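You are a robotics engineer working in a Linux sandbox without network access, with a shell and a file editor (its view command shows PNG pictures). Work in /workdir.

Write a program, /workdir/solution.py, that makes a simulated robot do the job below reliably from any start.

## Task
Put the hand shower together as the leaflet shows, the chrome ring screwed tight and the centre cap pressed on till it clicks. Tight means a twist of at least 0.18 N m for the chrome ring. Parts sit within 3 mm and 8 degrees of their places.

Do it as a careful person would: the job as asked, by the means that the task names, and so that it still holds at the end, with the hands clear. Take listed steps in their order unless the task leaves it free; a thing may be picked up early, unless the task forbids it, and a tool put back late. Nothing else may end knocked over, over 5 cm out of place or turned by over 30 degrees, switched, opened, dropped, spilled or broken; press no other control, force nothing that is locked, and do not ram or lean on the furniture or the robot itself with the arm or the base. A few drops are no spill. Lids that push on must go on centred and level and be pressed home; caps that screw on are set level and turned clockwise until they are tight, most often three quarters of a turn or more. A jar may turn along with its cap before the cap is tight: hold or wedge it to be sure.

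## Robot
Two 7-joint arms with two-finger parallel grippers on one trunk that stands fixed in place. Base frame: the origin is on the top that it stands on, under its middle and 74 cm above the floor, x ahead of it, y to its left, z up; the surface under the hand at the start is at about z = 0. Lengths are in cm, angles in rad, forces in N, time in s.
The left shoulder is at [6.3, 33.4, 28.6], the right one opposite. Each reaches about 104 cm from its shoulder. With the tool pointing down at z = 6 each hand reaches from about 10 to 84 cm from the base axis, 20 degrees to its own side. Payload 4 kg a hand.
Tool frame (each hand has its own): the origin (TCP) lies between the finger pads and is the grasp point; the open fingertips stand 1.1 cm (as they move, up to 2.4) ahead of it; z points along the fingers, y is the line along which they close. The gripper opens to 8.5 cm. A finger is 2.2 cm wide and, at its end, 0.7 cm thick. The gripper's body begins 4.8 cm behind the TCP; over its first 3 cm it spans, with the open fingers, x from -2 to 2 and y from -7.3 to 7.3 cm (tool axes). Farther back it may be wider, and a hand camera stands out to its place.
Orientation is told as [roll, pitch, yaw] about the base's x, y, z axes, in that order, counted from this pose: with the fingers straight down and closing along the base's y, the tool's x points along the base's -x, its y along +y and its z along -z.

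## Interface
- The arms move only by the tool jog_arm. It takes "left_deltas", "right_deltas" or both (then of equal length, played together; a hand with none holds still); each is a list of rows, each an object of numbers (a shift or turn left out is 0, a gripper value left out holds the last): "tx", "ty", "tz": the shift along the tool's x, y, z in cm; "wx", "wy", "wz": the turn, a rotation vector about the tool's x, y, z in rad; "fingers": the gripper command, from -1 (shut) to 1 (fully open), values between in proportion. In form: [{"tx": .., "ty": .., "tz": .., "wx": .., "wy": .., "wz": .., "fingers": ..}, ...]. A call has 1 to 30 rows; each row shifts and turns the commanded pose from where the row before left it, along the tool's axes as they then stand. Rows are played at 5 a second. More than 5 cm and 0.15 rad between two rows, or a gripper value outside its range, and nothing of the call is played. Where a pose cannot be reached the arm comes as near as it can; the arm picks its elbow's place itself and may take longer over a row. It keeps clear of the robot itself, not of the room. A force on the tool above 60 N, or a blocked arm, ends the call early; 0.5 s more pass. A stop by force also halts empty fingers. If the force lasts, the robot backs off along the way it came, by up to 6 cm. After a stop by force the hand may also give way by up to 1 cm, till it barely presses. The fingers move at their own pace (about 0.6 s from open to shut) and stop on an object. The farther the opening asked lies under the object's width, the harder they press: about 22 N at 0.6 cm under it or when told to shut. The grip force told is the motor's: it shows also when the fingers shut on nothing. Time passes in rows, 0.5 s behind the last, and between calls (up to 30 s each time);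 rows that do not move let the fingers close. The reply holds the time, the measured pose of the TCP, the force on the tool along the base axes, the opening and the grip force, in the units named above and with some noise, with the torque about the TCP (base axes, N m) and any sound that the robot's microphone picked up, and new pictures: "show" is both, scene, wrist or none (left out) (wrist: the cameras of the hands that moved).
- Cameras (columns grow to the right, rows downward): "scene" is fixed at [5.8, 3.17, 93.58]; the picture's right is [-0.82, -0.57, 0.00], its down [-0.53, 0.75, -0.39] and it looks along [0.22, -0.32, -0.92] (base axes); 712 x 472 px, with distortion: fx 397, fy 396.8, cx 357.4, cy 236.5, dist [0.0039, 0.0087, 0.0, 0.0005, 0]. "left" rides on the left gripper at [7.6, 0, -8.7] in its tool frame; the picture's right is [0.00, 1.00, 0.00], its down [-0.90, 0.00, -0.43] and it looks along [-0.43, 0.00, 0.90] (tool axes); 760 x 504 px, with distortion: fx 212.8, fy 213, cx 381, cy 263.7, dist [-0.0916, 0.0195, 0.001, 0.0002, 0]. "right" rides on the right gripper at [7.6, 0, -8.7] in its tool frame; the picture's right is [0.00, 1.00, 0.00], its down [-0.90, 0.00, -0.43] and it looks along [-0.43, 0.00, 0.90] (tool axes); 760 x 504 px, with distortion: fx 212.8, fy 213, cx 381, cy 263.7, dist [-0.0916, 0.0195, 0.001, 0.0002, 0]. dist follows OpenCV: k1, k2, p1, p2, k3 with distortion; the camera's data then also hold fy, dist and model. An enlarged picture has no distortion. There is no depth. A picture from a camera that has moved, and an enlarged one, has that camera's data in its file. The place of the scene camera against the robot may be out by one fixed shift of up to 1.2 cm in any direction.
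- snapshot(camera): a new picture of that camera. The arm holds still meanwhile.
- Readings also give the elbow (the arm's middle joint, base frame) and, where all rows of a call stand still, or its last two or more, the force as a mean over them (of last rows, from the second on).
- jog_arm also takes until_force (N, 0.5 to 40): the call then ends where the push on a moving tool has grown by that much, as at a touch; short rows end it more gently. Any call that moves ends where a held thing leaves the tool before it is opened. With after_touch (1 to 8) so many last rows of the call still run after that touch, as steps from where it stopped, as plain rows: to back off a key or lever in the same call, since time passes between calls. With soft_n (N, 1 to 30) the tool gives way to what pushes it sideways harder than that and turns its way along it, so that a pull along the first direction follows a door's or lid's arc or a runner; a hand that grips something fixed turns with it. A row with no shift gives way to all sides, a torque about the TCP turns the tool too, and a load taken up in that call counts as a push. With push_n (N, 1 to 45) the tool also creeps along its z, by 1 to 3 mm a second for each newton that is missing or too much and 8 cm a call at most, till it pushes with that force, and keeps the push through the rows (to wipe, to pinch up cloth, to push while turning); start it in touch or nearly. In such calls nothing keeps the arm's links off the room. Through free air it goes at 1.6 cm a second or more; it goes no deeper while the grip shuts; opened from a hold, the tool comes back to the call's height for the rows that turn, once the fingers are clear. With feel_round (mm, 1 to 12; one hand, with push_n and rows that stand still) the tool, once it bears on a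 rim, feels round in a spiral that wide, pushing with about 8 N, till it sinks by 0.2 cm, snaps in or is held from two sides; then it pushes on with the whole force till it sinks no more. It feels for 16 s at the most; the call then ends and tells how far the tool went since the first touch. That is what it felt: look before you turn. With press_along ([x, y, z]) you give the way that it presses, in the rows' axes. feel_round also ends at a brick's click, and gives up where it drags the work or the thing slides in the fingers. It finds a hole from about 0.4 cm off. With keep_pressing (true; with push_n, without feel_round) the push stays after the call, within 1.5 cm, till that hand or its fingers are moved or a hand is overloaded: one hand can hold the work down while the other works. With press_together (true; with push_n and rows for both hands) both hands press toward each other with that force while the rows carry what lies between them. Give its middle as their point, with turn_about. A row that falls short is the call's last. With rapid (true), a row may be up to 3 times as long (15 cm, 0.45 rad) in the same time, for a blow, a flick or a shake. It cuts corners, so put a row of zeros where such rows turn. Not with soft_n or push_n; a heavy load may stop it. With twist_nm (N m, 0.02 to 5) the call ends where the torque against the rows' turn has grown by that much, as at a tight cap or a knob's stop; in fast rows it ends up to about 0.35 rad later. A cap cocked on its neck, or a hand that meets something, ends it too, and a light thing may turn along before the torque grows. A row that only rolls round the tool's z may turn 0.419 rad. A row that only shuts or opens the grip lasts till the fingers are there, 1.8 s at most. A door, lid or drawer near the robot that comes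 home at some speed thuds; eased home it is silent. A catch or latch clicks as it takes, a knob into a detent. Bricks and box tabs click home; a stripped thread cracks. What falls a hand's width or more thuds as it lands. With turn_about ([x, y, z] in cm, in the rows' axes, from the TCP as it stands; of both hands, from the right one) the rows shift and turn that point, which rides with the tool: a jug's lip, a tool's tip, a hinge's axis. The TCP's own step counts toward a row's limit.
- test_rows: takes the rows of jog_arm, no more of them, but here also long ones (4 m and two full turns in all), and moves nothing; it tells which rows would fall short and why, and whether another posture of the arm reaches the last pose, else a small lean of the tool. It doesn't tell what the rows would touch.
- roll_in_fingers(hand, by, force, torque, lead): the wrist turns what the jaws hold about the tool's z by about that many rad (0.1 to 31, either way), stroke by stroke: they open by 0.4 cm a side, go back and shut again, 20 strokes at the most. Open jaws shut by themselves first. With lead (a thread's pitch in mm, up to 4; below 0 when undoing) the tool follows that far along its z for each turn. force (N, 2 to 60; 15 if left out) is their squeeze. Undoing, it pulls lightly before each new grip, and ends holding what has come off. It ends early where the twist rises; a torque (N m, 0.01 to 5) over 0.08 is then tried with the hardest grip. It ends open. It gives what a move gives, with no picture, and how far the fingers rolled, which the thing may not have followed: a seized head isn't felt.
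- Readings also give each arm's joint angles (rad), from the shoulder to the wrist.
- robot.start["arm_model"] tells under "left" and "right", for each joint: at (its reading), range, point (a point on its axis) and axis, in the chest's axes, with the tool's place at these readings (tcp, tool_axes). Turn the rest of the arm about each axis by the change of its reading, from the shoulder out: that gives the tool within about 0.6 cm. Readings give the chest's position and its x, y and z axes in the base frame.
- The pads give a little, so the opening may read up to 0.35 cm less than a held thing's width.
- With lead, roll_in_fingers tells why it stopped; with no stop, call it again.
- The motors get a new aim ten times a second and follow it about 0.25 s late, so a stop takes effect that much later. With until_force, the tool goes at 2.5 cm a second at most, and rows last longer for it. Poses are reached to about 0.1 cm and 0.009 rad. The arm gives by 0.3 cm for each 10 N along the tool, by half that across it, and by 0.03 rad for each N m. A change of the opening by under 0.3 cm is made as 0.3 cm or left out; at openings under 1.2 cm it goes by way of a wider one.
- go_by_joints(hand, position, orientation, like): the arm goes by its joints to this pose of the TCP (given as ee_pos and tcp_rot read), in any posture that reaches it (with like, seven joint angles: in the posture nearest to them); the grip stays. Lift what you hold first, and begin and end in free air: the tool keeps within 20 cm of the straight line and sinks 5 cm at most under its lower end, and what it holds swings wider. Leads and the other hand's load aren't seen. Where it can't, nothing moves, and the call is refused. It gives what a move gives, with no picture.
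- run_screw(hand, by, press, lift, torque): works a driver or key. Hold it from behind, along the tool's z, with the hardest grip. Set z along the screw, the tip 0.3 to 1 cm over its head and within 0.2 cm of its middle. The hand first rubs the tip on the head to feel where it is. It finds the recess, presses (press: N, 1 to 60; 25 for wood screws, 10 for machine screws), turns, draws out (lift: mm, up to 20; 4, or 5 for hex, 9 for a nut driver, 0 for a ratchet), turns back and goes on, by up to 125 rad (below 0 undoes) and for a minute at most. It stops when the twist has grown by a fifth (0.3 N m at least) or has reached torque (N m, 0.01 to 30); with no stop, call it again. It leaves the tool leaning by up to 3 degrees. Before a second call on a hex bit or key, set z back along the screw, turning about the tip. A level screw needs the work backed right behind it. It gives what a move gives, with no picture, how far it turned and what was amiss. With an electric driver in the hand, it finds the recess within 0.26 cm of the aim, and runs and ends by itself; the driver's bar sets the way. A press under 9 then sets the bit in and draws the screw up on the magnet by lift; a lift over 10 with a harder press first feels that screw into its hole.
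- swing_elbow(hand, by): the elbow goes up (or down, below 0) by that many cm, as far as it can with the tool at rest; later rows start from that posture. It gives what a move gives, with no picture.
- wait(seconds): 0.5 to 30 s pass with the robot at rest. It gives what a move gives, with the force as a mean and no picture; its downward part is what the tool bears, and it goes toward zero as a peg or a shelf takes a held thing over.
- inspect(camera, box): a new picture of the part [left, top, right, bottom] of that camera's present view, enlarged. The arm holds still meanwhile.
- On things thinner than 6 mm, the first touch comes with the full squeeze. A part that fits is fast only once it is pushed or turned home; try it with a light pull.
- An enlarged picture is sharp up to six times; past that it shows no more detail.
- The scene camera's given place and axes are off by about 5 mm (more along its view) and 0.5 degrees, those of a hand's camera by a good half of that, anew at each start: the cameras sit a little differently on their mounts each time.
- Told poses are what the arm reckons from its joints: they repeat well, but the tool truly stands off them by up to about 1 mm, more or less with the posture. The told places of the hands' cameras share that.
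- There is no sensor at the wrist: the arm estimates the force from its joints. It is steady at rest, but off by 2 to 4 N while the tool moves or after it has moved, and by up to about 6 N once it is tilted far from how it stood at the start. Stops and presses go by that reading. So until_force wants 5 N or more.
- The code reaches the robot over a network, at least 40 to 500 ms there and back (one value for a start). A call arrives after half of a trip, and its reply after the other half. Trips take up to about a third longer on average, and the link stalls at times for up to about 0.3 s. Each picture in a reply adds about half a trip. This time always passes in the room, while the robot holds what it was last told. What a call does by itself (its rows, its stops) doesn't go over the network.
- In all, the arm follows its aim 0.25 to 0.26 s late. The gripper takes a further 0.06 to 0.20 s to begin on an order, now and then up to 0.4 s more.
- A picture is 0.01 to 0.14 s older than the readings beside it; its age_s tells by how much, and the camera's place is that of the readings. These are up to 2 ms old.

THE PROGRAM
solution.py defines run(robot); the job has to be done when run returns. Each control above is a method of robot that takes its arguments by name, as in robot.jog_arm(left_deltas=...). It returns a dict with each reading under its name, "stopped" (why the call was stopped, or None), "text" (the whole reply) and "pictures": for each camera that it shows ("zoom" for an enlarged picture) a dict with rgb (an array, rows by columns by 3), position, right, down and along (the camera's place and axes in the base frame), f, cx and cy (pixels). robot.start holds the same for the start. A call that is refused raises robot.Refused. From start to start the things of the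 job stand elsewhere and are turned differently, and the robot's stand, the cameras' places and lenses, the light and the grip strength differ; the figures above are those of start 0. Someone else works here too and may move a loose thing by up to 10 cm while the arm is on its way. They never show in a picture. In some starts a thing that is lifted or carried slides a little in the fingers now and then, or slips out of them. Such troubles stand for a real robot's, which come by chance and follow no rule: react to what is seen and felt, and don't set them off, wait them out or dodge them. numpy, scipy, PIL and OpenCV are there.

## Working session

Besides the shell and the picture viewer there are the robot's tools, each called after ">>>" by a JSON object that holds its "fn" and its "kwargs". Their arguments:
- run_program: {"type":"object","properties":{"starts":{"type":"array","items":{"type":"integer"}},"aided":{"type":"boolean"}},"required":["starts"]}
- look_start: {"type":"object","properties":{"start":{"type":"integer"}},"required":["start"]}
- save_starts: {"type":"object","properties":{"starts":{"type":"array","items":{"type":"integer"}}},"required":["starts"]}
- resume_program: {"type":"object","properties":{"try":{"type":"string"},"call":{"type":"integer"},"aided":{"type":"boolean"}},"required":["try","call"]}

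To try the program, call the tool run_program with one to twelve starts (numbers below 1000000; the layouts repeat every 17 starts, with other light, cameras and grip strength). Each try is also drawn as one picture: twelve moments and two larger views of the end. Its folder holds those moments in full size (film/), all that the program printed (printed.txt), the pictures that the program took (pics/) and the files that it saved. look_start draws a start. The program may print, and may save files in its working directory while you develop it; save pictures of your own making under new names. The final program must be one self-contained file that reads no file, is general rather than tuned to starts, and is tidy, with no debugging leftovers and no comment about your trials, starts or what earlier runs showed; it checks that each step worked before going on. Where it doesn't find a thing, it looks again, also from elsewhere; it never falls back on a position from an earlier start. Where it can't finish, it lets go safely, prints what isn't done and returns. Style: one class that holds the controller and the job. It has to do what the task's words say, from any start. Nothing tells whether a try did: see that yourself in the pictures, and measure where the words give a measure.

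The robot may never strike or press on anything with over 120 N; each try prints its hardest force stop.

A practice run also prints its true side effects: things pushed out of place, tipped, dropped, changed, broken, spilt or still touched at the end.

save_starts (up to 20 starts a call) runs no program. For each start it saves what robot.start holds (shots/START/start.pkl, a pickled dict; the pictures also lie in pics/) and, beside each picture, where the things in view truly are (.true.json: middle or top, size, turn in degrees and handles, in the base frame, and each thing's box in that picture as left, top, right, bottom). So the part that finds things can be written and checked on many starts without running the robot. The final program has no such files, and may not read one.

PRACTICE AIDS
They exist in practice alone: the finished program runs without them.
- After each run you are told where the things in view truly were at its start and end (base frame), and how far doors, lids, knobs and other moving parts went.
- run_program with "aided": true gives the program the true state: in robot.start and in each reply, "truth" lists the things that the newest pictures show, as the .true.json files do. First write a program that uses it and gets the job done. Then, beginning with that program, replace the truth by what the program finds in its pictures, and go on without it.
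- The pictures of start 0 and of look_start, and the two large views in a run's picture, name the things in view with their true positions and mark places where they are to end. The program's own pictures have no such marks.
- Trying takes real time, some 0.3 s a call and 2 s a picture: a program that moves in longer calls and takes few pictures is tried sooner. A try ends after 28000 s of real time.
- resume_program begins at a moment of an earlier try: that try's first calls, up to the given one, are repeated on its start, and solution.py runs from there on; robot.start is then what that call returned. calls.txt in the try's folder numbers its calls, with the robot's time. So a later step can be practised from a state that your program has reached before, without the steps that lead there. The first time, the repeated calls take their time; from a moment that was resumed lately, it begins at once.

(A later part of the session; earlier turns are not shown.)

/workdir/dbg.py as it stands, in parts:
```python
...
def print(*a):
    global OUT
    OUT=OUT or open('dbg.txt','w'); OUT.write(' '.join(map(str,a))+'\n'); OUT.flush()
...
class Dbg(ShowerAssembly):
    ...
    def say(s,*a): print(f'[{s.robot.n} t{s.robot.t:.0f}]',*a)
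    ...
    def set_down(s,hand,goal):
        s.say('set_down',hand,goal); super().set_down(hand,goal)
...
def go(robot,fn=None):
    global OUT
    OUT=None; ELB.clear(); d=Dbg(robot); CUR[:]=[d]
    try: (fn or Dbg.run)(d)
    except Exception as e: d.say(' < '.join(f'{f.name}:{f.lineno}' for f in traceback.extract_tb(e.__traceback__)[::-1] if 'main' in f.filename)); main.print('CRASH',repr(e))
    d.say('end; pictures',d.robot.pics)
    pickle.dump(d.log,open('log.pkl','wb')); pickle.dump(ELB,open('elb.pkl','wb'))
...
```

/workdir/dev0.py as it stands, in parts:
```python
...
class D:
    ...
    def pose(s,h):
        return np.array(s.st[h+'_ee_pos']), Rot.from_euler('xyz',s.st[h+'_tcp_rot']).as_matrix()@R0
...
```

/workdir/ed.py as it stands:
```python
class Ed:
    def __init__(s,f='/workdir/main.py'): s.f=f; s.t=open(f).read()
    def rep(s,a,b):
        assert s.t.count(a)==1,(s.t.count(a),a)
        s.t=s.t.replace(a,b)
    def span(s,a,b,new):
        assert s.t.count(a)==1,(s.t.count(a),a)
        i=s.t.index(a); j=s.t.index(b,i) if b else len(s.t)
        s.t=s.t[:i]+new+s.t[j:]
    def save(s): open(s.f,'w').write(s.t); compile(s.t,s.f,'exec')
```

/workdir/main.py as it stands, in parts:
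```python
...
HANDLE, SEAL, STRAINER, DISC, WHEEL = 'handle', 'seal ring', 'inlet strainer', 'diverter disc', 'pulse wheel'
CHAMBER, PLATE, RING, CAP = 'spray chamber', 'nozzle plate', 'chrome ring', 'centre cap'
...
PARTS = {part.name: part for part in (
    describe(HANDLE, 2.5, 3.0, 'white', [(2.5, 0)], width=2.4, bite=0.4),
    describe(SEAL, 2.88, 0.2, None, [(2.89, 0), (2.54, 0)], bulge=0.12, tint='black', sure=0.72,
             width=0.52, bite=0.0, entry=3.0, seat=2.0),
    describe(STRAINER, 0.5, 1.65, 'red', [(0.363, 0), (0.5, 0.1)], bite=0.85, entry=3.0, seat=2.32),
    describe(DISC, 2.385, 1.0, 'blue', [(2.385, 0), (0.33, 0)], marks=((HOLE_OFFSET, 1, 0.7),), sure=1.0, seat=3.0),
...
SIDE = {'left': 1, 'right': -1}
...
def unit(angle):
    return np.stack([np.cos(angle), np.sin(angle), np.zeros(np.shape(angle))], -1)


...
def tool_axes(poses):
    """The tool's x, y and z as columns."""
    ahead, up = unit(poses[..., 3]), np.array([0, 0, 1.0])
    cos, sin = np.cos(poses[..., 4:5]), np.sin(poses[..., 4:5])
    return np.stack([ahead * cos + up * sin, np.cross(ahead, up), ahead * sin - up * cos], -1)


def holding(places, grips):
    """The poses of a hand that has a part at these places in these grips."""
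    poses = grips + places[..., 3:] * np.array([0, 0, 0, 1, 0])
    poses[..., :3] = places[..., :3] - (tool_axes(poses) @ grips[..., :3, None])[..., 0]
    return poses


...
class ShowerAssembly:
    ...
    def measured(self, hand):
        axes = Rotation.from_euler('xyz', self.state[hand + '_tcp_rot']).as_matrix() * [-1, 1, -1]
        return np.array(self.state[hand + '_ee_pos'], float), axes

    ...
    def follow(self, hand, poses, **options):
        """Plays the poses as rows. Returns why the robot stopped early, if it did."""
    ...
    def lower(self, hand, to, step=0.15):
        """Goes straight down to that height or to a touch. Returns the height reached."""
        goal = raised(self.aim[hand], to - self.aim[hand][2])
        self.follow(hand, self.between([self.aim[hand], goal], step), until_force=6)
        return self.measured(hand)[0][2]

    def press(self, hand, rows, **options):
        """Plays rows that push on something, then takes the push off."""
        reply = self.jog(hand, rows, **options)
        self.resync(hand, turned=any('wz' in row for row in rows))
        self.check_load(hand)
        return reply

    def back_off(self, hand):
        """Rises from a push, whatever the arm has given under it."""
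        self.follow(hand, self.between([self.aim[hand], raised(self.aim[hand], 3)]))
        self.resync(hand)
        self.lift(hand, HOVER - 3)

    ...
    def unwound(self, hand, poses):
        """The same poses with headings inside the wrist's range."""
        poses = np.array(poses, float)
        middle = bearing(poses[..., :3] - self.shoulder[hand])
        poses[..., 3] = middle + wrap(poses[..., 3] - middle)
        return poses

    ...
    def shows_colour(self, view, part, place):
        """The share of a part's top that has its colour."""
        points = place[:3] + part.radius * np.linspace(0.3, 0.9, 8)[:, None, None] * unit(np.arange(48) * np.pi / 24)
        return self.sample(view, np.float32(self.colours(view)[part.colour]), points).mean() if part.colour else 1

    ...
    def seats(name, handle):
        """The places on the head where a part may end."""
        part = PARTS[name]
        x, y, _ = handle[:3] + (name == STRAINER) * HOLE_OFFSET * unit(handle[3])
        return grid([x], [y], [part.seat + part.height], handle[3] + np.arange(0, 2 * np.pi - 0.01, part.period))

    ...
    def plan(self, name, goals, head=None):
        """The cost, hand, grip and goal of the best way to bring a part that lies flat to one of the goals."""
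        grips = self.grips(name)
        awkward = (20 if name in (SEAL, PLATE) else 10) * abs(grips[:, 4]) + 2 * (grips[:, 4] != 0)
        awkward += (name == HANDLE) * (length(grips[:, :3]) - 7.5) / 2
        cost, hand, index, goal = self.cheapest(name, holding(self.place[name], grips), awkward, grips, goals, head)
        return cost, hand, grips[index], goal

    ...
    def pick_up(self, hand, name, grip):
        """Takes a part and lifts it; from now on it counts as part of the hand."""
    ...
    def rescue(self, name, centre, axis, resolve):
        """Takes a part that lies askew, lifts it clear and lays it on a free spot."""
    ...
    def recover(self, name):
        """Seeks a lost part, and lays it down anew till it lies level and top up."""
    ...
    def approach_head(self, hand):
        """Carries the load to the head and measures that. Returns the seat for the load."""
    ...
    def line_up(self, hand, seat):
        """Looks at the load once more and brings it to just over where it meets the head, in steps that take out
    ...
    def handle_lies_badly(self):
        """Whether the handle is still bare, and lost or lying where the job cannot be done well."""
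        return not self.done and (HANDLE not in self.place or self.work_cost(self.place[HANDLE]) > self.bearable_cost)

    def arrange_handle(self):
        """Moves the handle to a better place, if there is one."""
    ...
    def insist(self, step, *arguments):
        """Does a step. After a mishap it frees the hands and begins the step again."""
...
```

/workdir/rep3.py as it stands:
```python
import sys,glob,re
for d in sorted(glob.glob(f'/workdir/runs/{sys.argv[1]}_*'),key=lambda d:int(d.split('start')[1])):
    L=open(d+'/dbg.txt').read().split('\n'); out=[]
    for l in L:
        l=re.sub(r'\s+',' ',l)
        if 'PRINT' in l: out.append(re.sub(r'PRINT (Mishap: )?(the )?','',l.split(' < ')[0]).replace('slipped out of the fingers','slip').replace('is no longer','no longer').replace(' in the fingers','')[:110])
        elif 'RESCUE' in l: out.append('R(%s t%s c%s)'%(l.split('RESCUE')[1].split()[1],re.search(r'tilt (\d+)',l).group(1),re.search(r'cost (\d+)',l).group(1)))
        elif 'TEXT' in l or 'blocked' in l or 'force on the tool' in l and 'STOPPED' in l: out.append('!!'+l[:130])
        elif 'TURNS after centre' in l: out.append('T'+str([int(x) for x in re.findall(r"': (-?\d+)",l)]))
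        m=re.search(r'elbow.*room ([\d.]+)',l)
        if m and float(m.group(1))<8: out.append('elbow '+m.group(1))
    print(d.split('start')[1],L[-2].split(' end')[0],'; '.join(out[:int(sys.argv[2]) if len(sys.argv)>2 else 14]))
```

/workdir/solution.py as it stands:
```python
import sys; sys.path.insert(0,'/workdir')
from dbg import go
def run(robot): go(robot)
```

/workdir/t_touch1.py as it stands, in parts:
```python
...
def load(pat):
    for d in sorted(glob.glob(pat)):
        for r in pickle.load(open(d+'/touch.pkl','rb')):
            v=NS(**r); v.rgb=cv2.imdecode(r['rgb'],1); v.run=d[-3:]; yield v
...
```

```bash
cd /workdir && grep -n -A32 "=== fit nozzle" runs/064_start146/dbg.txt | sed 's/  */ /g' | cut -c1-170 | head -50; grep -A22 "=== fit inlet" runs/064_start142/dbg.txt | sed 's/  */ /g' | cut -c1-170
```

```text
168:[249 t368] === fit nozzle plate
169-[249 t368] take right nozzle plate [0. 0. 1.75 1.83 0. ]
170-[249 t368] parking left [ 3.64 62.91 14. 3.15 0. ]
171-[259 t394] sight nozzle plate [0.99, 0.48, 0.99] [23.43 13.36 1.55 -0.79] moved 0.62 err [ 0.13 -0.04 -0.05 0. ] tilt 0
172-[262 t398] lower to 3.40 got 3.38 [1.0, 0.4, 0.2] 
173-[264 t400] grasp width 4.8
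174-[264 t400] took [-0.06 0. 1.77 1.83 0. ] 4.8 [23.43 13.36 3.3 1.05 0. ] [0.7, -1.2, 0.0]
175-[269 t410] locate_head handle [0.98, 1.0] [ 35.26 -30.52 5.3 5.91] moved 0.11 err [0.05 0.03 2.3 1.38] tilt 0
176-[271 t412] measure_load nozzle plate [0.88] [ 35.41 -30.53 9.39 -0.59] moved 0.10 err [ 0.01 -0.03 -0.01 0. ] tilt 0
177-[271 t412] load change [-0.08 0.03 -0.01 0. 0. ]
178-[276 t422] wriggle plate sway 0.15 to 0.80 got 0.90 miss [0.03 0.03] [2.0, 0.7, -1.2] 
179-[278 t425] lower to 7.11 got 7.54 [0.3, -0.1, 0.5] TOUCH
180-[285 t432] lies_flat nozzle plate [0.89] [ 35.32 -30.49 5.75 5.69] moved 0.07 err [ 0.02 -0.09 -0.05 0. ] tilt 0
181-[285 t432] lies_flat nozzle plate [0.99] [ 35.32 -30.46 5.75 5.67] moved 0.08 err [ 0.02 -0.06 -0.05 -1. ] tilt 0
182-[285 t432] seat nozzle plate False NOTSEATED true [35.3, -30.4, 5.6] tilt 0 foot 5.3
183-PRINT Mishap: the nozzle plate is not on its seat. fit_next:1522 < insist:1549
184-[285 t432] free_hands {}
185:[289 t436] === fit nozzle plate
186-[293 t440] lies_flat nozzle plate [0.89] [ 35.33 -30.45 5.75 5.69] moved 0.10 err [ 0.03 -0.05 -0.05 0. ] tilt 0
187-[293 t440] lies_flat nozzle plate [0.99] [ 35.33 -30.46 5.75 5.67] moved 0.09 err [ 0.03 -0.06 -0.05 -1. ] tilt 0
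188-[293 t440] seat nozzle plate False NOTSEATED true [35.3, -30.4, 5.6] tilt 0 foot 5.3
189-[296 t446] straighten right 7.9 -> 1.6 q3 -0.64 -> -0.09 dt 3.1 calls 2 [0. 0. 0.]
190-[297 t447] overlook [ 35.33 -30.38 7.54 1.46 0. ] right [ 41.65 -41.31 26.85 2.1 0.3 ]
191-[299 t450] overlook [ 34.93 -29.71 2.5 ] right [ 46.27 -29.62 13.49 2.09 0. ]
192-[301 t452] overlook [ 34.93 -29.71 2.5 ] right [ 29.13 -39.52 13.49 2.09 0. ]
193-[304 t457] overlook [ 34.93 -29.71 2.5 ] right [ 35.02 -41.05 13.49 0.52 0. ]
194-[305 t457] POSE nozzle plate 1.40 [ 35.35 -30.44 5.57] [ 0. -0.01 -1. ] guess [ 34.93 -29.71 1.55] true [35.3, -30.4, 5.6] tilt 0 foot 5.3
195-[305 t457] top_end nozzle plate [0.88] [ 0. 0.02 0.23 -0.61] moved 0.02 err [-35.3 30.42 -5.58 -1. ] tilt 0
196-[305 t457] top_end nozzle plate [0.87] [-0. -0.02 0.23 -0.61] moved 0.02 err [-35.3 30.38 -5.58 -1. ] tilt 0
197-[305 t457] top_end nozzle plate [0.82] [-0.02 0.01 0.23 -0.61] moved 0.02 err [-35.32 30.41 -5.58 -1. ] tilt 0
198-[305 t457] lies_flat nozzle plate [0.31] None [ 35.35 -30.44 0.45 0. ] 
199-[305 t457] lies_flat nozzle plate [0.38] None [ 35.35 -30.44 0.45 0. ] 
200-[305 t457] lies_flat nozzle plate [0.32] None [ 35.35 -30.44 0.45 0. ] 
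201-[305 t457] RESCUE nozzle plate [ 35.35 -30.44 5.57] tilt 1 true [35.3, -30.4, 5.6] tilt 0 foot 5.3 cost 8 right [ 7.73 2.07 -0.15] w 4.7 end -0.14 [ 36. -12.]
202-[310 t472] lower to 7.73 got 7.74 [-0.7, 0.4, 0.0] 
203-[311 t473] grasp width 4.69
204-[312 t474] set_down right [ 36. -12. 0.45 0.52]
205-[315 t484] lower to 2.29 got 2.46 [0.8, 0.7, 1.2] TOUCH
206-[321 t494] overlook [ 35.98 -12.07 2.46 0.52 -0.14] right [ 39.56 -14.17 29.49 2.62 0. ]
207-[323 t496] overlook [ 35.88 -12. 2.5 ] right [45.65 -6.25 13.49 2.62 0. ]
208-[325 t498] overlook [ 35.88 -12. 2.5 ] right [ 35.75 -23.4 13.49 2.62 0. ]
209-[328 t503] overlook [ 35.88 -12. 2.5 ] right [ 41.63 -21.78 13.49 1.05 0. ]
210-[329 t503] POSE nozzle plate 1.54 [ 36.06 -12.06 0.28] [ 0.02 -0.02 1. ] guess [ 35.88 -12. 1.55] true [36.0, -12.0, 0.3] tilt 0 foot 0.0
211-[329 t503] top_end nozzle plate [0.99] [0.01 0.05 0.23 0.99] moved 0.05 err [-35.99 12.05 -0.28 -1. ] tilt 0
212-[329 t503] top_end nozzle plate [0.99] [-0.01 -0.05 0.23 1.01] moved 0.05 err [-36.01 11.95 -0.28 0. ] tilt 0
213-[329 t503] top_end nozzle plate [0.99] [0.01 0.02 0.23 0.99] moved 0.02 err [-35.99 12.02 -0.28 -1. ] tilt 0
214-[329 t503] lies_flat nozzle plate [0.99] [ 36.05 -12.03 0.45 0.99] moved 0.02 err [ 0.05 -0.03 -0.05 -1. ] tilt 0
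215-[329 t503] lies_flat nozzle plate [0.99] [ 36.06 -12.08 0.45 1.01] moved 0.02 err [ 0.06 -0.08 -0.05 0. ] tilt 0
216-[329 t503] lies_flat nozzle plate [0.99] [ 36.04 -12.02 0.45 0.99] moved 0.04 err [ 0.04 -0.02 -0.05 -1. ] tilt 0
217-[329 t503] RECOVERED nozzle plate [ 36.05 -12.04 0.45 0.99] true [36.0, -12.0, 0.3] tilt 0 foot 0.0
[131 t228] === fit inlet strainer
[131 t228] take right inlet strainer [0. 0. 1.68 0.26 0. ]
[134 t234] straighten right 9.0 -> 0.6 q3 0.57 -> 0.00 dt 3.6 calls 2 [0. 0. 0.]
[136 t236] sight inlet strainer [0.98] [ 54.33 -19.29 1.65 0. ] moved 0.06 err [ 0.13 0.01 -0.05 0. ] tilt 0
[139 t241] lower to 3.43 got 3.38 [-0.3, 1.4, 1.7] 
[141 t244] grasp width 0.99
[141 t244] took [-0.02 0. 1.65 0.26 0. ] 0.99 [ 54.33 -19.29 3.33 0.26 0. ] [-0.4, 1.0, 2.1]
[144 t248] locate_head handle [0.98, 1.0] [65.64 0.43 3. 0.2 ] moved 0.07 err [ 0.16 -0.05 0. -0.46] tilt 0
[144 t248] locate_head side hole [0.98] [66.97 0.7 3. 0. ] moved 0.01 err [ 0.18 -0.05 0. 0. ] tilt 0
[146 t251] measure_load inlet strainer [0.68] [66.91 0.66 8.88 -0.06] moved 0.04 err [ 0.11 -0.04 -0.02 0. ] tilt 0
[146 t251] load change [-0.17 0.02 0.06 0. 0. ]
[151 t260] lower to 5.28 got 6.31 [-0.1, 1.6, 2.6] TOUCH
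[152 t262] press 8 [67.23 0.75 6.31 0.2 0. ] [-1.3, 1.4, 8.2] [-0.28, 0.0, 0.04] 0.99
[153 t280] press 8 [67.3 0.82 6.26 0.2 0. ] [-2.2, -0.7, 11.3] [-0.21, -0.02, -0.12] 0.99
 [154] STOPPED stopped in row 10 (right hand): it sank and bears again, or is held from two sides; the commanded pose is now the measured one
[154 t285] press 8 [66.85 1.05 5.46 0.2 0. ] [0.0, 2.2, 1.1] [-0.3, -0.14, -0.03] 0.99
[159 t292] lies_flat inlet strainer [0.97] [66.89 1.04 3.97 0.2 ] moved 0.35 err [ 0.19 -0.06 -0.03 0. ] tilt 0
[159 t292] seat inlet strainer True true [66.7, 1.1, 3.1] tilt 0 foot 2.3
[159 t292] TURNS after inlet strainer handle -165.0 {} z 3.1 tilt 0
[159 t292] === fit diverter disc
[159 t292] take left diverter disc [0. 0. 1.26 5.5 0. ]
[159 t292] parking right [ 41. -47.8 22. -1.9 0. ]
[165 t305] <genexpr> side hole [0.99, 0.98] [29.17 -8.07 1. 0. ] moved 0.04 err [-37.51 -9. -2. 0. ] tilt 0
```

```bash
cd /workdir && for k in 142 145 146 150 149 154; do echo == $k; for p in "fit inlet" "fit chrome" "fit centre"; do awk -v p="$p" '/=== fit/{on=index($0,p)} /load change/{if(on)n=4} on&&n>0{n--; if($0~/lower|press 8/)print}' runs/064_start$k/dbg.txt | sed 's/\[[0-9]* t[0-9]*\]//; s/  */ /g' | cut -c1-62 | tr '\n' '|'; echo; done; done
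```

```text
== 142
 lower to 5.28 got 6.31 [-0.1, 1.6, 2.6] TOUCH| press 8 [67.23 0.75 6.31 0.2 0. ] [-1.3, 1.4, 8.2] [-0.28, 0.| press 8 [67.3 0.82 6.26 0.2 0. ] [-2.2, -0.7, 11.3] [-0.21, -|
 lower to 5.88 got 6.31 [-0.2, 4.5, 2.9] TOUCH|
 lower to 8.50 got 9.53 [-2.1, 2.0, 2.4] TOUCH| press 8 [66.72 0.48 9.42 0.75 0. ] [-3.9, 0.7, 7.4] [-0.17, -| press 8 [66.77 0.55 8.9 0.75 0. ] [-3.7, 2.1, 10.0] [-0.36, -|
== 145
 lower to 5.34 got 5.68 [-1.2, -1.8, 1.8] TOUCH|
 lower to 5.84 got 6.16 [-0.5, 0.7, 0.5] TOUCH|
 lower to 8.46 got 9.39 [-1.0, -0.5, 0.4] TOUCH| press 8 [19.07 -3.42 8.83 0.19 0. ] [-2.1, -2.3, 8.9] [0.1, -|
== 146
 lower to 5.42 got 6.49 [1.5, 0.6, -0.8] TOUCH| press 8 [ 36.96 -30.96 6.48 -0.39 -0.15] [-0.3, 0.6, 9.3] [-0|
 lower to 5.86 got 6.33 [-0.1, 0.8, -1.9] TOUCH|
 lower to 8.53 got 9.45 [-0.8, -0.4, 0.9] TOUCH| press 8 [ 35.61 -30.66 8.84 -1.15 0. ] [-1.1, 1.2, 7.0] [-0.1|
== 150
 lower to 5.35 got 6.37 [-0.3, 0.7, 0.2] TOUCH| press 8 [31.31 -5.33 6.37 -0.94 0. ] [-1.5, 2.2, 7.9] [-0.02,|
 lower to 5.95 got 6.32 [-0.4, -0.8, 0.5] TOUCH|
 lower to 8.55 got 9.38 [-0.8, 0.0, -0.7] TOUCH| press 8 [32.18 -6.88 8.76 0.19 0. ] [0.7, -2.1, 7.1] [-0.04, |
== 149
 lower to 5.24 got 6.19 [0.8, -0.8, 0.0] TOUCH| press 8 [36.94 19.46 5.55 1.12 0. ] [0.4, -1.6, 7.5] [-0.01, |
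 lower to 5.82 got 6.22 [1.1, 0.8, 1.1] TOUCH|
 lower to 8.38 got 9.36 [1.8, 0.7, -0.1] TOUCH| press 8 [36.85 18.71 8.8 1.09 0. ] [0.0, -2.8, 9.3] [-0.4, 0.|
== 154
 lower to 5.23 got 6.33 [0.2, 0.3, 1.0] TOUCH| press 8 [53.13 -8.12 5.62 0.26 0. ] [-2.0, 2.2, 8.0] [-0.17, |
 lower to 5.92 got 6.30 [0.8, 0.5, 1.3] TOUCH|
 lower to 8.48 got 9.34 [-0.2, 0.0, 0.6] TOUCH| press 8 [52.15 -7.84 8.8 -1.25 0. ] [-0.7, 3.0, 7.7] [-0.44, |
```

```bash
cd /workdir && cat > exp_str.py <<'E'
import sys,json; sys.path.insert(0,'/workdir')
from main import *
np.set_printoptions(precision=2,suppress=True,linewidth=200,sign=' ')
CFG=json.load(open('/workdir/cfg.json'))
def run(robot):
    s=ShowerAssembly(robot); s.insist(s.survey)
    for hand in SIDE: s.insist(s.calibrate,hand)
    if s.handle_lies_badly(): s.arrange_handle()
    name=CFG['name']; part=PARTS[name]; res={}; top=part.entry-part.seat
    def wr(hand,seat,to,sway,tw):
        grip, share = s.held[hand].grip, np.arange(1, 25) / 24
        level, places = holding(seat, grip)[2], np.tile(seat, (24, 1))
        places[:, :3] += sway * np.sin(np.pi * share)[:, None] * unit(6 * np.pi * share)
        places[:, 2] += to + (1 - share) * (s.aim[hand][2] - level - to)
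        places[:, 3] += tw * np.tile([1, 2, 1, 0, -1, -2, -1, 0], 3)
        s.follow(hand, s.unwound(hand, holding(places, grip)), until_force=10)
        return s.measured(hand)[0][2] - level
    def trial(mode):
        hand=next((h for h in SIDE if s.held[h]),None)
        if hand is None:
            if name not in s.place: s.recover(name)
            cost,hand,grip,_=s.plan(name,s.seats(name,s.place[HANDLE]),s.place[HANDLE]); s.pick_up(hand,name,grip)
        seat=s.approach_head(hand); pose=s.line_up(hand,seat); out=[]
        if mode=='old':
            out.append(s.lower(hand,pose[2]-0.4)-pose[2])
            if out[-1]>0.2:
                s.press(hand,[{}]*10,push_n=8,press_along=list(-tool_axes(pose)[2])); out.append(s.aim[hand][2]-pose[2])
        else:
            for sway in (0.15,0.22):
                if not out or out[-1]>top-0.4: out.append(wr(hand,seat,top-0.6,sway,mode))
        res.setdefault(str(mode),[]).append('/'.join('%.1f'%x for x in out)); s.back_off(hand)
    for k in range(CFG['n']):
        for mode in CFG['modes']: s.insist(trial,mode)
    for key in sorted(res): print(key,*res[key])
E
echo '{"name":"inlet strainer","n":4,"modes":["old",0.0,0.05]}' > cfg.json; cp exp_str.py solution.py
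```

```text
(no output)
```

>>> {"fn": "run_program", "kwargs": {"starts": [142,146,150,154], "aided": true}}

```text
start 142: the program ran to its end; ended at 465 s after 248 calls; force stops 0; side effects: shower strainer is still touched; picture: runs/065_start142/film.png
truly, at the start (base frame, cm): shower handle middle [57.6, -1.2, 3.4], turned -168.0 degrees; seal ring middle [19.4, 10.3, 1.3], turned -2.0 degrees; inlet strainer middle [54.2, -19.3, 0.8], turned 145.0 degrees; diverter disc middle [27.8, -7.9, 0.5], turned 174.0 degrees; pulse wheel middle [43.0, -3.2, 0.5], turned 83.0 degrees; spray chamber middle [68.0, 11.4, 0.7], turned -106.0 degrees; nozzle plate middle [27.0, 11.0, 1.4], turned 0.0 degrees; chrome ring middle [83.4, 2.1, 1.8], turned -40.0 degrees; centre cap middle [38.9, -0.2, 0.6], turned 13.0 degrees; leaflet middle [54.8, 28.6, 13.3], turned -3.0 degrees
truly, at the end (base frame, cm): shower handle middle [58.1, -1.2, 3.4], turned -169.0 degrees; seal ring middle [19.4, 10.3, 1.3], turned -2.0 degrees; inlet strainer middle [67.5, 0.5, 10.5], turned 136.0 degrees; diverter disc middle [27.8, -7.9, 0.5], turned 174.0 degrees; pulse wheel middle [43.0, -3.2, 0.5], turned 83.0 degrees; spray chamber middle [68.0, 11.4, 0.7], turned -106.0 degrees; nozzle plate middle [27.0, 11.0, 1.4], turned 0.0 degrees; chrome ring middle [83.4, 2.1, 1.8], turned -40.0 degrees; centre cap middle [38.9, -0.2, 0.6], turned 13.0 degrees; leaflet middle [54.8, 28.6, 13.3], turned -3.0 degrees
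0.0 0.7/0.7 0.6/0.6 0.2 0.7/0.7
0.05 0.7/0.7 0.1 0.2 0.6/0.6
old 0.7/0.7 0.7/0.7 0.7/0.7 0.7/0.7

start 146: the program ran to its end; ended at 333 s after 234 calls; force stops 0; side effects: shower strainer is still touched; picture: runs/065_start146/film.png
truly, at the start (base frame, cm): shower handle middle [27.8, -27.2, 3.4], turned 158.0 degrees; seal ring middle [17.7, 19.0, 1.3], turned -47.0 degrees; inlet strainer middle [8.4, 3.0, 0.8], turned 144.0 degrees; diverter disc middle [19.6, 2.7, 0.5], turned 115.0 degrees; pulse wheel middle [44.1, -2.0, 0.5], turned -90.0 degrees; spray chamber middle [31.8, -6.7, 0.7], turned 10.0 degrees; nozzle plate middle [23.3, 13.4, 1.4], turned -45.0 degrees; chrome ring middle [55.8, -16.7, 1.8], turned 27.0 degrees; centre cap middle [50.7, -31.1, 0.6], turned 29.0 degrees; leaflet middle [56.0, 15.5, 13.3], turned -47.0 degrees
truly, at the end (base frame, cm): shower handle middle [26.7, -26.9, 3.4], turned 159.0 degrees; seal ring middle [17.7, 19.0, 1.3], turned -47.0 degrees; inlet strainer middle [35.5, -30.3, 10.5], turned 87.0 degrees; diverter disc middle [19.6, 2.7, 0.5], turned 115.0 degrees; pulse wheel middle [44.1, -2.0, 0.5], turned -90.0 degrees; spray chamber middle [31.8, -6.7, 0.7], turned 10.0 degrees; nozzle plate middle [23.3, 13.4, 1.4], turned -45.0 degrees; chrome ring middle [55.8, -16.7, 1.8], turned 27.0 degrees; centre cap middle [50.7, -31.1, 0.6], turned 29.0 degrees; leaflet middle [56.0, 15.5, 13.3], turned -47.0 degrees
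0.0 -0.0 0.1 0.1 0.7/0.3
0.05 0.1 0.1 0.1 0.3
old 0.7/0.7 0.8/0.8 0.1 1.0/0.9

start 150: the program ran to its end; ended at 557 s after 298 calls; force stops 0; side effects: shower strainer is still touched; picture: runs/065_start150/film.png
truly, at the start (base frame, cm): shower handle middle [36.7, -12.5, 3.4], turned -53.0 degrees; seal ring middle [21.1, 14.7, 1.3], turned -45.0 degrees; inlet strainer middle [33.3, -20.4, 0.8], turned -1.0 degrees; diverter disc middle [32.0, 6.3, 0.5], turned -85.0 degrees; pulse wheel middle [18.1, -18.6, 0.5], turned 174.0 degrees; spray chamber middle [52.9, -13.2, 0.7], turned -137.0 degrees; nozzle plate middle [26.9, 10.2, 1.4], turned -42.0 degrees; chrome ring middle [41.1, 2.0, 1.8], turned 20.0 degrees; centre cap middle [51.9, -27.2, 0.6], turned 164.0 degrees; leaflet middle [52.1, 17.0, 13.3], turned -51.0 degrees
truly, at the end (base frame, cm): shower handle middle [36.4, -13.1, 3.4], turned -51.0 degrees; seal ring middle [21.1, 14.7, 1.3], turned -45.0 degrees; inlet strainer middle [30.6, -6.1, 10.7], turned -40.0 degrees; diverter disc middle [32.0, 6.3, 0.5], turned -85.0 degrees; pulse wheel middle [18.1, -18.6, 0.5], turned 174.0 degrees; spray chamber middle [52.9, -13.2, 0.7], turned -137.0 degrees; nozzle plate middle [26.9, 10.2, 1.4], turned -42.0 degrees; chrome ring middle [41.1, 2.0, 1.8], turned 20.0 degrees; centre cap middle [51.9, -27.2, 0.6], turned 164.0 degrees; leaflet middle [52.1, 17.0, 13.3], turned -51.0 degrees
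Mishap: the inlet strainer slipped out of the fingers.
Mishap: the inlet strainer slipped out of the fingers.
0.0 0.1 0.2 0.4/0.4 0.5/0.5
0.05 0.6/0.5 0.5/0.5 0.4/0.4 0.4/0.4
old 0.6/-0.1 0.4/0.4 0.5/0.4 0.3/0.3

start 154: the program ran to its end; ended at 349 s after 243 calls; force stops 0; side effects: shower strainer is still touched; picture: runs/065_start154/film.png
truly, at the start (base frame, cm): shower handle middle [44.1, -10.8, 3.4], turned -165.0 degrees; seal ring middle [46.0, 16.0, 1.3], turned -90.0 degrees; inlet strainer middle [55.3, 9.0, 0.8], turned -61.0 degrees; diverter disc middle [26.3, 23.2, 0.5], turned -17.0 degrees; pulse wheel middle [37.8, -1.3, 0.5], turned 162.0 degrees; spray chamber middle [27.7, -25.8, 0.7], turned 46.0 degrees; nozzle plate middle [45.5, 8.4, 1.4], turned -90.0 degrees; chrome ring middle [44.0, -34.0, 1.8], turned -101.0 degrees; centre cap middle [22.1, -7.9, 0.6], turned -167.0 degrees; leaflet middle [67.7, -13.7, 13.3], turned -90.0 degrees
truly, at the end (base frame, cm): shower handle middle [44.6, -10.8, 3.4], turned -159.0 degrees; seal ring middle [46.0, 16.0, 1.3], turned -90.0 degrees; inlet strainer middle [53.5, -7.2, 10.7], turned 168.0 degrees; diverter disc middle [26.3, 23.2, 0.5], turned -17.0 degrees; pulse wheel middle [37.8, -1.3, 0.5], turned 162.0 degrees; spray chamber middle [27.7, -25.8, 0.7], turned 46.0 degrees; nozzle plate middle [45.5, 8.4, 1.4], turned -90.0 degrees; chrome ring middle [44.0, -34.0, 1.8], turned -101.0 degrees; centre cap middle [22.1, -7.9, 0.6], turned -167.0 degrees; leaflet middle [67.7, -13.7, 13.3], turned -90.0 degrees
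0.0 0.6/0.1 0.2 0.4/0.4 0.3/0.1
0.05 0.2 0.5/0.2 0.4/0.1 0.3/0.3
old 0.7/0.7 -0.1 0.5/0.5 0.4/0.4
```

```bash
cd /workdir && python3 - <<'E'
import glob,re,collections,pickle,numpy as np
C=collections.defaultdict(list)
for f in sorted(glob.glob('runs/0[456]*_start*/dbg.txt')):
    if int(f[5:8])<44: continue
    for l in open(f):
        m=re.search(r'measure_load (diverter disc|pulse wheel|spray chamber|nozzle plate).*err \[(.*?)\] tilt (\d+)',l)
        if m and 'old' not in l: C[m.group(1)].append(abs(float(m.group(2).split()[3])))
for k,v in C.items(): print(k,len(v),np.sort(v)[-8:].round(0))
E
cat > chk_col.py <<'E'
import sys,glob,pickle,collections,cv2,numpy as np
sys.path.insert(0,'/workdir')
from main import *
s=ShowerAssembly.__new__(ShowerAssembly); C=collections.defaultdict(list)
for f in sorted(glob.glob('runs/0[456]*_start*/log.pkl')):
    if int(f[5:8])<46: continue
    for v in pickle.load(open(f,'rb')):
        for by,part,guess,search,a,p in v['calls']:
            if by=='locate_head' and part.name==HANDLE and p is not None and part.colour:
                w=SimpleNamespace(**dict(v,rgb=cv2.imdecode(v['rgb'],1)))
                C[(part.colour,round(part.height,2))].append(s.shows_colour(w,part,p))
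for k,v in C.items(): print(k,len(v),np.sort(v)[:6].round(2))
E
python3 chk_col.py
```

```text
diverter disc 55 [  1.   1.   1.   1.   1.   1.   1. 168.]
pulse wheel 51 [2. 2. 2. 3. 3. 3. 3. 4.]
spray chamber 53 [ 0.  1.  1.  1.  1.  1.  1. 64.]
nozzle plate 57 [1. 1. 1. 1. 1. 1. 1. 1.]
('white', 3.0) 160 [0.28 0.45 0.69 0.69 0.74 0.75]
('blue', 4.0) 91 [0.6  0.6  0.61 0.62 0.62 0.62]
('green', 5.3) 55 [0.94 0.96 0.96 0.97 0.97 0.98]
('white', 5.75) 40 [0.28 0.28 0.59 0.66 0.82 0.85]
```

```bash
cd /workdir && python3 - <<'E'
from ed import Ed
e=Ed()
e.rep("if abs(expected[3] - seen[3]) < 0.2:","if abs(expected[3] - seen[3]) < 0.3:")
e.save()
E
cat > exp_pull.py <<'E'
import sys; sys.path.insert(0,'/workdir')
from dbg import *
def fn(s):
    s.insist(s.survey)
    for hand in SIDE: s.insist(s.calibrate,hand)
    k=int(abs(s.place[HANDLE][0])*7)%3
    last,nxt=[(CHAMBER,PLATE),(CHAMBER,PLATE),(WHEEL,CHAMBER)][k]
    while last not in s.done: s.done.append(s.insist(s.fit_next))
    part=PARTS[last]
    s.say('EXP pull off',last,k)
    s.rescue(last,np.array([*s.place[HANDLE][:2],part.seat+part.height/2]),np.array([0,0,1.0]),30)
    if k==0:
        s.recover(last); spot=s.place.pop(last)
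        goals=np.array([[spot[0]+0.2,spot[1],part.height+PARTS[nxt].height,t] for t in np.arange(12)*np.pi/6])
        cost,hand,grip,goal=s.plan(nxt,goals); s.pick_up(hand,nxt,grip); s.set_down(hand,goal)
    else: s.trail=s.place.pop(nxt)
    s.say('EXP go on')
    while CAP not in s.done:
        name=s.insist(s.fit_next)
        if name==RING: s.insist(s.screw_ring)
        s.done.append(name)
def run(robot): go(robot,fn)
E
cp exp_pull.py solution.py
```

```text
(no output)
```

>>> {"fn": "run_program", "kwargs": {"starts": [133,135,137,139,143,147], "aided": true}}

```text
start 133: the program ran to its end; ended at 715 s after 496 calls; force stops 0; side effects: none; picture: runs/066_start133/film.png
truly, at the start (base frame, cm): shower handle middle [36.7, -12.5, 3.4], turned -53.0 degrees; seal ring middle [21.1, 14.7, 1.3], turned -45.0 degrees; inlet strainer middle [33.3, -20.4, 0.8], turned -1.0 degrees; diverter disc middle [32.0, 6.3, 0.5], turned -85.0 degrees; pulse wheel middle [18.1, -18.6, 0.5], turned 174.0 degrees; spray chamber middle [52.9, -13.2, 0.7], turned -137.0 degrees; nozzle plate middle [26.9, 10.2, 1.4], turned -42.0 degrees; chrome ring middle [41.1, 2.0, 1.8], turned 20.0 degrees; centre cap middle [51.9, -27.2, 0.6], turned 164.0 degrees; leaflet middle [52.1, 17.0, 13.3], turned -51.0 degrees
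truly, at the end (base frame, cm): shower handle middle [37.5, -12.3, 3.4], turned -56.0 degrees; seal ring middle [33.0, -5.6, 2.2], turned -54.0 degrees; inlet strainer middle [32.3, -4.5, 3.1], turned 94.0 degrees; diverter disc middle [33.1, -5.6, 3.5], turned -56.0 degrees; spray chamber middle [33.1, -5.6, 4.7], turned -58.0 degrees; nozzle plate middle [33.1, -5.6, 5.5], turned -61.0 degrees; chrome ring middle [33.0, -5.6, 4.2], turned -3.0 degrees; centre cap middle [33.0, -5.6, 6.5], turned 169.0 degrees; leaflet middle [52.1, 17.0, 13.3], turned -51.0 degrees

start 135: the program ran to its end; ended at 1757 s after 1024 calls; force stops 0; side effects: none; picture: runs/066_start135/film.png
truly, at the start (base frame, cm): shower handle middle [16.3, -30.7, 3.4], turned 89.0 degrees; seal ring middle [31.0, 1.0, 1.3], turned -90.0 degrees; inlet strainer middle [24.1, -29.0, 0.8], turned -119.0 degrees; diverter disc middle [12.2, -12.6, 0.5], turned -130.0 degrees; pulse wheel middle [42.9, -1.7, 0.5], turned 5.0 degrees; spray chamber middle [32.9, -21.4, 0.7], turned -163.0 degrees; nozzle plate middle [29.9, -6.9, 1.4], turned -95.0 degrees; chrome ring middle [23.5, -51.0, 1.8], turned -32.0 degrees; centre cap middle [27.0, -24.9, 0.6], turned -13.0 degrees; leaflet middle [52.5, -28.7, 13.3], turned -99.0 degrees
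truly, at the end (base frame, cm): shower handle middle [43.2, 12.0, 3.4], turned -30.0 degrees; seal ring middle [36.1, 16.1, 2.2], turned -90.0 degrees; inlet strainer middle [35.0, 16.8, 3.1], turned -71.0 degrees; diverter disc middle [36.2, 16.1, 3.5], turned -29.0 degrees; pulse wheel middle [36.2, 16.1, 4.5], turned 15.0 degrees; spray chamber middle [43.7, 0.2, 0.7], turned 49.0 degrees; nozzle plate middle [43.5, 0.3, 1.6], turned -11.0 degrees; chrome ring middle [23.5, -51.0, 1.8], turned -32.0 degrees; centre cap middle [27.0, -24.9, 0.6], turned -13.0 degrees; leaflet middle [52.5, -28.7, 13.3], turned -99.0 degrees
CRASH RuntimeError('too many mishaps in one step')

start 137: the program ran to its end; ended at 715 s after 486 calls; force stops 0; side effects: none; picture: runs/066_start137/film.png
truly, at the start (base frame, cm): shower handle middle [44.1, -10.8, 3.4], turned -165.0 degrees; seal ring middle [46.0, 16.0, 1.3], turned -90.0 degrees; inlet strainer middle [55.3, 9.0, 0.8], turned -61.0 degrees; diverter disc middle [26.3, 23.2, 0.5], turned -17.0 degrees; pulse wheel middle [37.8, -1.3, 0.5], turned 162.0 degrees; spray chamber middle [27.7, -25.8, 0.7], turned 46.0 degrees; nozzle plate middle [45.5, 8.4, 1.4], turned -90.0 degrees; chrome ring middle [44.0, -34.0, 1.8], turned -101.0 degrees; centre cap middle [22.1, -7.9, 0.6], turned -167.0 degrees; leaflet middle [67.7, -13.7, 13.3], turned -90.0 degrees
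truly, at the end (base frame, cm): shower handle middle [44.1, -10.3, 3.4], turned -167.0 degrees; seal ring middle [51.9, -8.5, 2.2], turned -92.0 degrees; diverter disc middle [51.9, -8.5, 3.5], turned -165.0 degrees; pulse wheel middle [51.9, -8.5, 4.5], turned -161.0 degrees; spray chamber middle [51.9, -8.5, 4.7], turned 15.0 degrees; nozzle plate middle [51.9, -8.5, 5.5], turned -168.0 degrees; chrome ring middle [51.9, -8.5, 4.2], turned -84.0 degrees; centre cap middle [51.9, -8.5, 6.5], turned -168.0 degrees; leaflet middle [67.7, -13.7, 13.3], turned -90.0 degrees

start 139: the program ran to its end; ended at 803 s after 519 calls; force stops 0; side effects: none; picture: runs/066_start139/film.png
truly, at the start (base frame, cm): shower handle middle [18.8, -14.8, 3.4], turned 86.0 degrees; seal ring middle [21.2, 15.6, 1.3], turned -45.0 degrees; inlet strainer middle [37.0, 7.3, 0.8], turned -176.0 degrees; diverter disc middle [9.5, 20.7, 0.5], turned -116.0 degrees; pulse wheel middle [34.2, 26.4, 0.5], turned -62.0 degrees; spray chamber middle [46.4, -17.3, 0.7], turned 147.0 degrees; nozzle plate middle [26.9, 9.9, 1.4], turned -45.0 degrees; chrome ring middle [60.0, -28.6, 1.8], turned 90.0 degrees; centre cap middle [39.9, -20.0, 0.6], turned 173.0 degrees; leaflet middle [59.4, 10.5, 13.3], turned -46.0 degrees
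truly, at the end (base frame, cm): shower handle middle [21.2, -3.1, 3.4], turned 149.0 degrees; seal ring middle [28.1, -7.3, 2.2], turned -57.0 degrees; inlet strainer middle [29.2, -8.0, 3.1], turned -158.0 degrees; diverter disc middle [28.1, -7.3, 3.5], turned 149.0 degrees; pulse wheel middle [28.0, -7.2, 4.5], turned -73.0 degrees; spray chamber middle [28.0, -7.3, 4.7], turned 147.0 degrees; nozzle plate middle [28.0, -7.3, 5.5], turned -31.0 degrees; chrome ring middle [28.1, -7.3, 4.2], turned 82.0 degrees; centre cap middle [28.1, -7.3, 6.5], turned 172.0 degrees; leaflet middle [59.4, 10.5, 13.3], turned -46.0 degrees

start 143: the program ran to its end; ended at 2153 s after 1111 calls; force stops 0; side effects: none; picture: runs/066_start143/film.png
truly, at the start (base frame, cm): shower handle middle [67.2, 2.0, 3.4], turned 31.0 degrees; seal ring middle [29.5, 10.4, 1.3], turned 0.0 degrees; inlet strainer middle [18.8, 15.0, 0.8], turned 133.0 degrees; diverter disc middle [50.3, -4.6, 0.5], turned 96.0 degrees; pulse wheel middle [50.5, 5.2, 0.5], turned -111.0 degrees; spray chamber middle [89.3, 3.0, 0.7], turned -155.0 degrees; nozzle plate middle [37.0, 12.2, 1.4], turned 0.0 degrees; chrome ring middle [47.9, 14.7, 1.8], turned 18.0 degrees; centre cap middle [84.3, -13.7, 0.6], turned 126.0 degrees; leaflet middle [59.9, 30.5, 13.3], turned 1.0 degrees
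truly, at the end (base frame, cm): shower handle middle [44.6, -18.8, 3.4], turned -62.0 degrees; seal ring middle [40.7, -11.7, 2.2], turned 2.0 degrees; inlet strainer middle [40.1, -10.5, 3.1], turned 60.0 degrees; diverter disc middle [40.8, -11.7, 3.5], turned -63.0 degrees; pulse wheel middle [40.8, -11.7, 4.5], turned -108.0 degrees; spray chamber middle [40.8, -11.7, 4.7], turned 118.0 degrees; nozzle plate middle [40.8, -11.7, 5.5], turned -62.0 degrees; chrome ring middle [40.8, -11.7, 4.2], turned 8.0 degrees; centre cap middle [40.8, -11.7, 6.5], turned -175.0 degrees; leaflet middle [59.9, 30.5, 13.3], turned 1.0 degrees

start 147: the program ran to its end; ended at 801 s after 512 calls; force stops 0; side effects: none; picture: runs/066_start147/film.png
truly, at the start (base frame, cm): shower handle middle [31.2, -25.2, 3.4], turned 6.0 degrees; seal ring middle [36.7, 10.5, 1.3], turned -92.0 degrees; inlet strainer middle [18.4, -5.3, 0.8], turned 170.0 degrees; diverter disc middle [19.7, 13.9, 0.5], turned 23.0 degrees; pulse wheel middle [12.1, -7.0, 0.5], turned -104.0 degrees; spray chamber middle [14.9, -15.2, 0.7], turned -154.0 degrees; nozzle plate middle [36.0, 3.0, 1.4], turned -90.0 degrees; chrome ring middle [30.3, -49.7, 1.8], turned -150.0 degrees; centre cap middle [23.5, -32.9, 0.6], turned -22.0 degrees; leaflet middle [56.1, -15.8, 13.3], turned -88.0 degrees
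truly, at the end (base frame, cm): shower handle middle [32.5, -29.1, 3.4], turned -89.0 degrees; seal ring middle [32.4, -21.1, 2.2], turned -91.0 degrees; inlet strainer middle [32.4, -19.8, 3.1], turned 104.0 degrees; diverter disc middle [32.4, -21.1, 3.5], turned -93.0 degrees; spray chamber middle [32.4, -21.1, 4.7], turned -90.0 degrees; nozzle plate middle [32.4, -21.1, 5.5], turned -92.0 degrees; chrome ring middle [32.4, -21.1, 4.2], turned -158.0 degrees; centre cap middle [32.4, -21.1, 6.5], turned -21.0 degrees; leaflet middle [56.1, -15.8, 13.3], turned -88.0 degrees
```

```bash
cd /workdir; python3 rep3.py 066 30; grep -h "EXP pull" runs/066_*/dbg.txt
```

```text
133 [496 t715] R(wheel t0 c13); pulse wheel no longer on its seat. check_last_part:1496; T[0, 1, -2, -5]
135 [1024 t1756] inlet strainer no longer under the fingers. take:1167; R(chamber t0 c12); R(plate t2 c1); R(plate t1 c1); R(plate t0 c1); R(plate t0 c1); R(plate t1 c1); fingers missed the nozzle plate. grasp:1149; R(plate t1 c2); R(plate t2 c1); R(plate t1 c2); R(plate t1 c1); R(plate t2 c1); nozzle plate does not come to lie flat. recover:1260; R(plate t1 c1); R(plate t1 c1); fingers missed the nozzle plate. grasp:1149; R(plate t2 c2); R(plate t0 c1); R(plate t0 c1); R(plate t1 c1); R(plate t1 c1); nozzle plate does not come to lie flat. recover:1260; R(plate t2 c1); R(plate t15 c1); R(plate t1 c1); R(plate t1 c1); fingers missed the nozzle plate. grasp:1149; R(plate t1 c1); fingers missed the nozzle plate. grasp:1149
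137 [486 t715] R(wheel t0 c13); pulse wheel no longer on its seat. check_last_part:1496; T[2, 6, 2, -1]
139 [519 t803] R(chamber t0 c12); spray chamber no longer on its seat. check_last_part:1496; T[0, 3, -2, 0]
143 [1111 t2152] inlet strainer no longer under the fingers. take:1167; R(chamber t0 c12); R(plate t2 c1); R(plate t3 c1); R(plate t1 c1); fingers missed the nozzle plate. grasp:1149; R(plate t1 c1); R(plate t2 c0); R(plate t1 c1); R(plate t1 c1); R(plate t3 c1); nozzle plate does not come to lie flat. recover:1260; R(plate t2 c1); R(plate t1 c1); R(plate t1 c0); fingers missed the nozzle plate. grasp:1149; R(plate t16 c1); R(plate t1 c1); fingers missed the nozzle plate. grasp:1149; R(plate t2 c0); R(plate t2 c1); R(plate t2 c0); R(plate t2 c1); R(plate t2 c1); nozzle plate does not come to lie flat. recover:1260; R(plate t3 c1); R(plate t1 c0); fingers missed the nozzle plate. grasp:1149; R(plate t90 c2); spray chamber no longer on its seat. check_last_part:1496
147 [512 t801] R(chamber t0 c12); spray chamber no longer on its seat. check_last_part:1496; T[-4, -5, -1, -3]
[215 t296] EXP pull off pulse wheel 2
[283 t449] EXP pull off spray chamber 0
[211 t293] EXP pull off pulse wheel 2
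[274 t413] EXP pull off spray chamber 1
[304 t568] EXP pull off spray chamber 0
[273 t419] EXP pull off spray chamber 1
```

```bash
cd /workdir && awk '/EXP go on/{on=1} on' runs/066_start135/dbg.txt | grep -v "overlook\|straighten\|parking" | sed 's/  */ /g' | cut -c1-175 | head -50
```

```text
[320 t513] EXP go on
[320 t513] === fit nozzle plate
[324 t518] lies_flat nozzle plate [0.94, 0.34] None [36.14 15.95 5.75 2.64] 
[324 t518] lies_flat nozzle plate [0.73] None [36.14 15.95 5.75 2.64] 
[324 t518] seat nozzle plate False NOTSEATED true [44.3, 0.1, 1.6] tilt 0 foot 1.3
[334 t532] POSE nozzle plate 1.14 [44.35 0. 1.59] [-0.01 0.03 -1. ] guess [44.3 0.07 1.55] true [44.3, 0.1, 1.6] tilt 0 foot 1.3
[334 t532] top_end nozzle plate [0.98] [0.02 0.02 0.23 1.05] moved 0.03 err [-44.28 -0.08 -1.57 0. ] tilt 0
[334 t532] top_end nozzle plate [0.99] [ 0.05 -0. 0.23 1.03] moved 0.05 err [-44.25 -0.1 -1.57 -1. ] tilt 0
[334 t532] top_end nozzle plate [0.99] [0.01 0.01 0.23 1.05] moved 0.01 err [-44.29 -0.09 -1.57 0. ] tilt 0
[334 t532] lies_flat nozzle plate [0.47] None [44.35 0. 0.45 0. ] 
[334 t532] lies_flat nozzle plate [0.52] [43.82 -0.05 0.45 -0.91] moved 0.53 err [-0.48 -0.15 -1.35 68. ] tilt 0
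[334 t532] lies_flat nozzle plate [0.46] None [44.35 0. 0.45 0. ] 
[334 t532] RESCUE nozzle plate [44.35 0. 1.59] tilt 2 true [44.3, 0.1, 1.6] tilt 0 foot 1.3 cost 1 left [ 3.71 -1.24 0.15] w 4.7 end 0.18 [44. 0.]
[339 t546] lower to 3.71 got 3.71 [0.3, -0.7, -0.2] 
[340 t548] grasp width 4.75
[341 t549] set_down left [44. 0. 0.45 4.71]
[344 t555] lower to 2.25 got 3.74 [-0.4, 0.1, 2.2] TOUCH
[357 t572] POSE nozzle plate 1.24 [44.05 -0.06 1.59] [-0.01 -0.01 1. ] guess [44.06 -0.03 1.55] true [44.0, 0.0, 1.6] tilt 0 foot 1.3
[357 t572] top_end nozzle plate [0.98] [-0.01 0.01 0.23 0.7 ] moved 0.01 err [-44.01 0.01 -1.57 0. ] tilt 0
[357 t572] top_end nozzle plate [0.99] [ 0.03 -0.02 0.23 0.7 ] moved 0.03 err [-43.97 -0.02 -1.57 0. ] tilt 0
[357 t572] top_end nozzle plate [0.98] [0.01 0.01 0.23 0.7 ] moved 0.02 err [-43.99 0.01 -1.57 0. ] tilt 0
[357 t572] lies_flat nozzle plate [0.46] None [44.05 -0.06 0.45 0. ] 
[357 t572] lies_flat nozzle plate [0.5] [43.59 0.09 0.45 -1.26] moved 0.48 err [-0.41 0.09 -1.35 68. ] tilt 0
[357 t572] lies_flat nozzle plate [0.45] None [44.05 -0.06 0.45 0. ] 
[357 t572] RESCUE nozzle plate [44.05 -0.06 1.59] tilt 1 true [44.0, 0.0, 1.6] tilt 0 foot 1.3 cost 1 left [ 3.75 1.13 -0.15] w 4.7 end -0.16 [44. 0.]
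[364 t589] lower to 3.75 got 3.76 [-1.7, 0.8, 0.6] 
[365 t591] grasp width 4.59
[366 t592] set_down left [44. 0. 0.45 4.71]
[374 t608] lower to 2.28 got 3.90 [-0.2, 0.5, 2.0] TOUCH
[387 t625] POSE nozzle plate 1.25 [44. 0.13 1.58] [ 0. 0. -1.] guess [43.92 0.19 1.55] true [44.0, 0.2, 1.6] tilt 0 foot 1.3
[387 t625] top_end nozzle plate [0.99] [ 0.01 -0.01 0.23 1.13] moved 0.01 err [-43.99 -0.21 -1.57 0. ] tilt 0
[387 t625] top_end nozzle plate [0.98] [0.01 0. 0.23 1.13] moved 0.01 err [-43.99 -0.2 -1.57 0. ] tilt 0
[387 t625] top_end nozzle plate [0.99] [0.02 0.02 0.23 1.13] moved 0.03 err [-43.98 -0.18 -1.57 0. ] tilt 0
[387 t625] lies_flat nozzle plate [0.49] None [44. 0.13 0.45 0. ] 
[387 t625] lies_flat nozzle plate [0.45] None [44. 0.13 0.45 0. ] 
[387 t625] lies_flat nozzle plate [0.5] None [44. 0.13 0.45 0. ] 
[387 t625] RESCUE nozzle plate [44. 0.13 1.58] tilt 0 true [44.0, 0.2, 1.6] tilt 0 foot 1.3 cost 1 left [ 3.77 -1.59 -0.15] w 4.7 end -0.15 [44. 0.]
[391 t637] lower to 3.77 got 3.74 [-0.2, 0.2, 0.3] 
[392 t639] grasp width 4.59
[393 t640] set_down left [44. 0. 0.45 4.71]
[395 t645] lower to 2.31 got 3.88 [0.3, -0.9, 2.5] TOUCH
[408 t663] POSE nozzle plate 1.24 [43.99 0.05 1.57] [-0. -0.01 1. ] guess [44.02 0.08 1.55] true [44.0, 0.1, 1.6] tilt 0 foot 1.3
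[408 t663] top_end nozzle plate [0.98] [0.01 0.02 0.23 1.13] moved 0.02 err [-43.99 -0.08 -1.57 0. ] tilt 0
[408 t663] top_end nozzle plate [0.99] [0.02 0. 0.23 1.13] moved 0.02 err [-43.98 -0.1 -1.57 0. ] tilt 0
[408 t663] top_end nozzle plate [0.99] [-0. 0.01 0.23 1.13] moved 0.01 err [-44. -0.09 -1.57 0. ] tilt 0
[408 t663] lies_flat nozzle plate [0.44] None [43.99 0.05 0.45 0. ] 
[408 t663] lies_flat nozzle plate [0.49] None [43.99 0.05 0.45 0. ] 
[408 t663] lies_flat nozzle plate [0.46] None [43.99 0.05 0.45 0. ] 
[408 t663] RESCUE nozzle plate [43.99 0.05 1.57] tilt 0 true [44.0, 0.1, 1.6] tilt 0 foot 1.3 cost 1 left [ 3.75 -1.16 0.15] w 4.7 end 0.15 [44. 0.]
[413 t676] lower to 3.75 got 3.74 [-1.1, 0.5, 1.7] 
```

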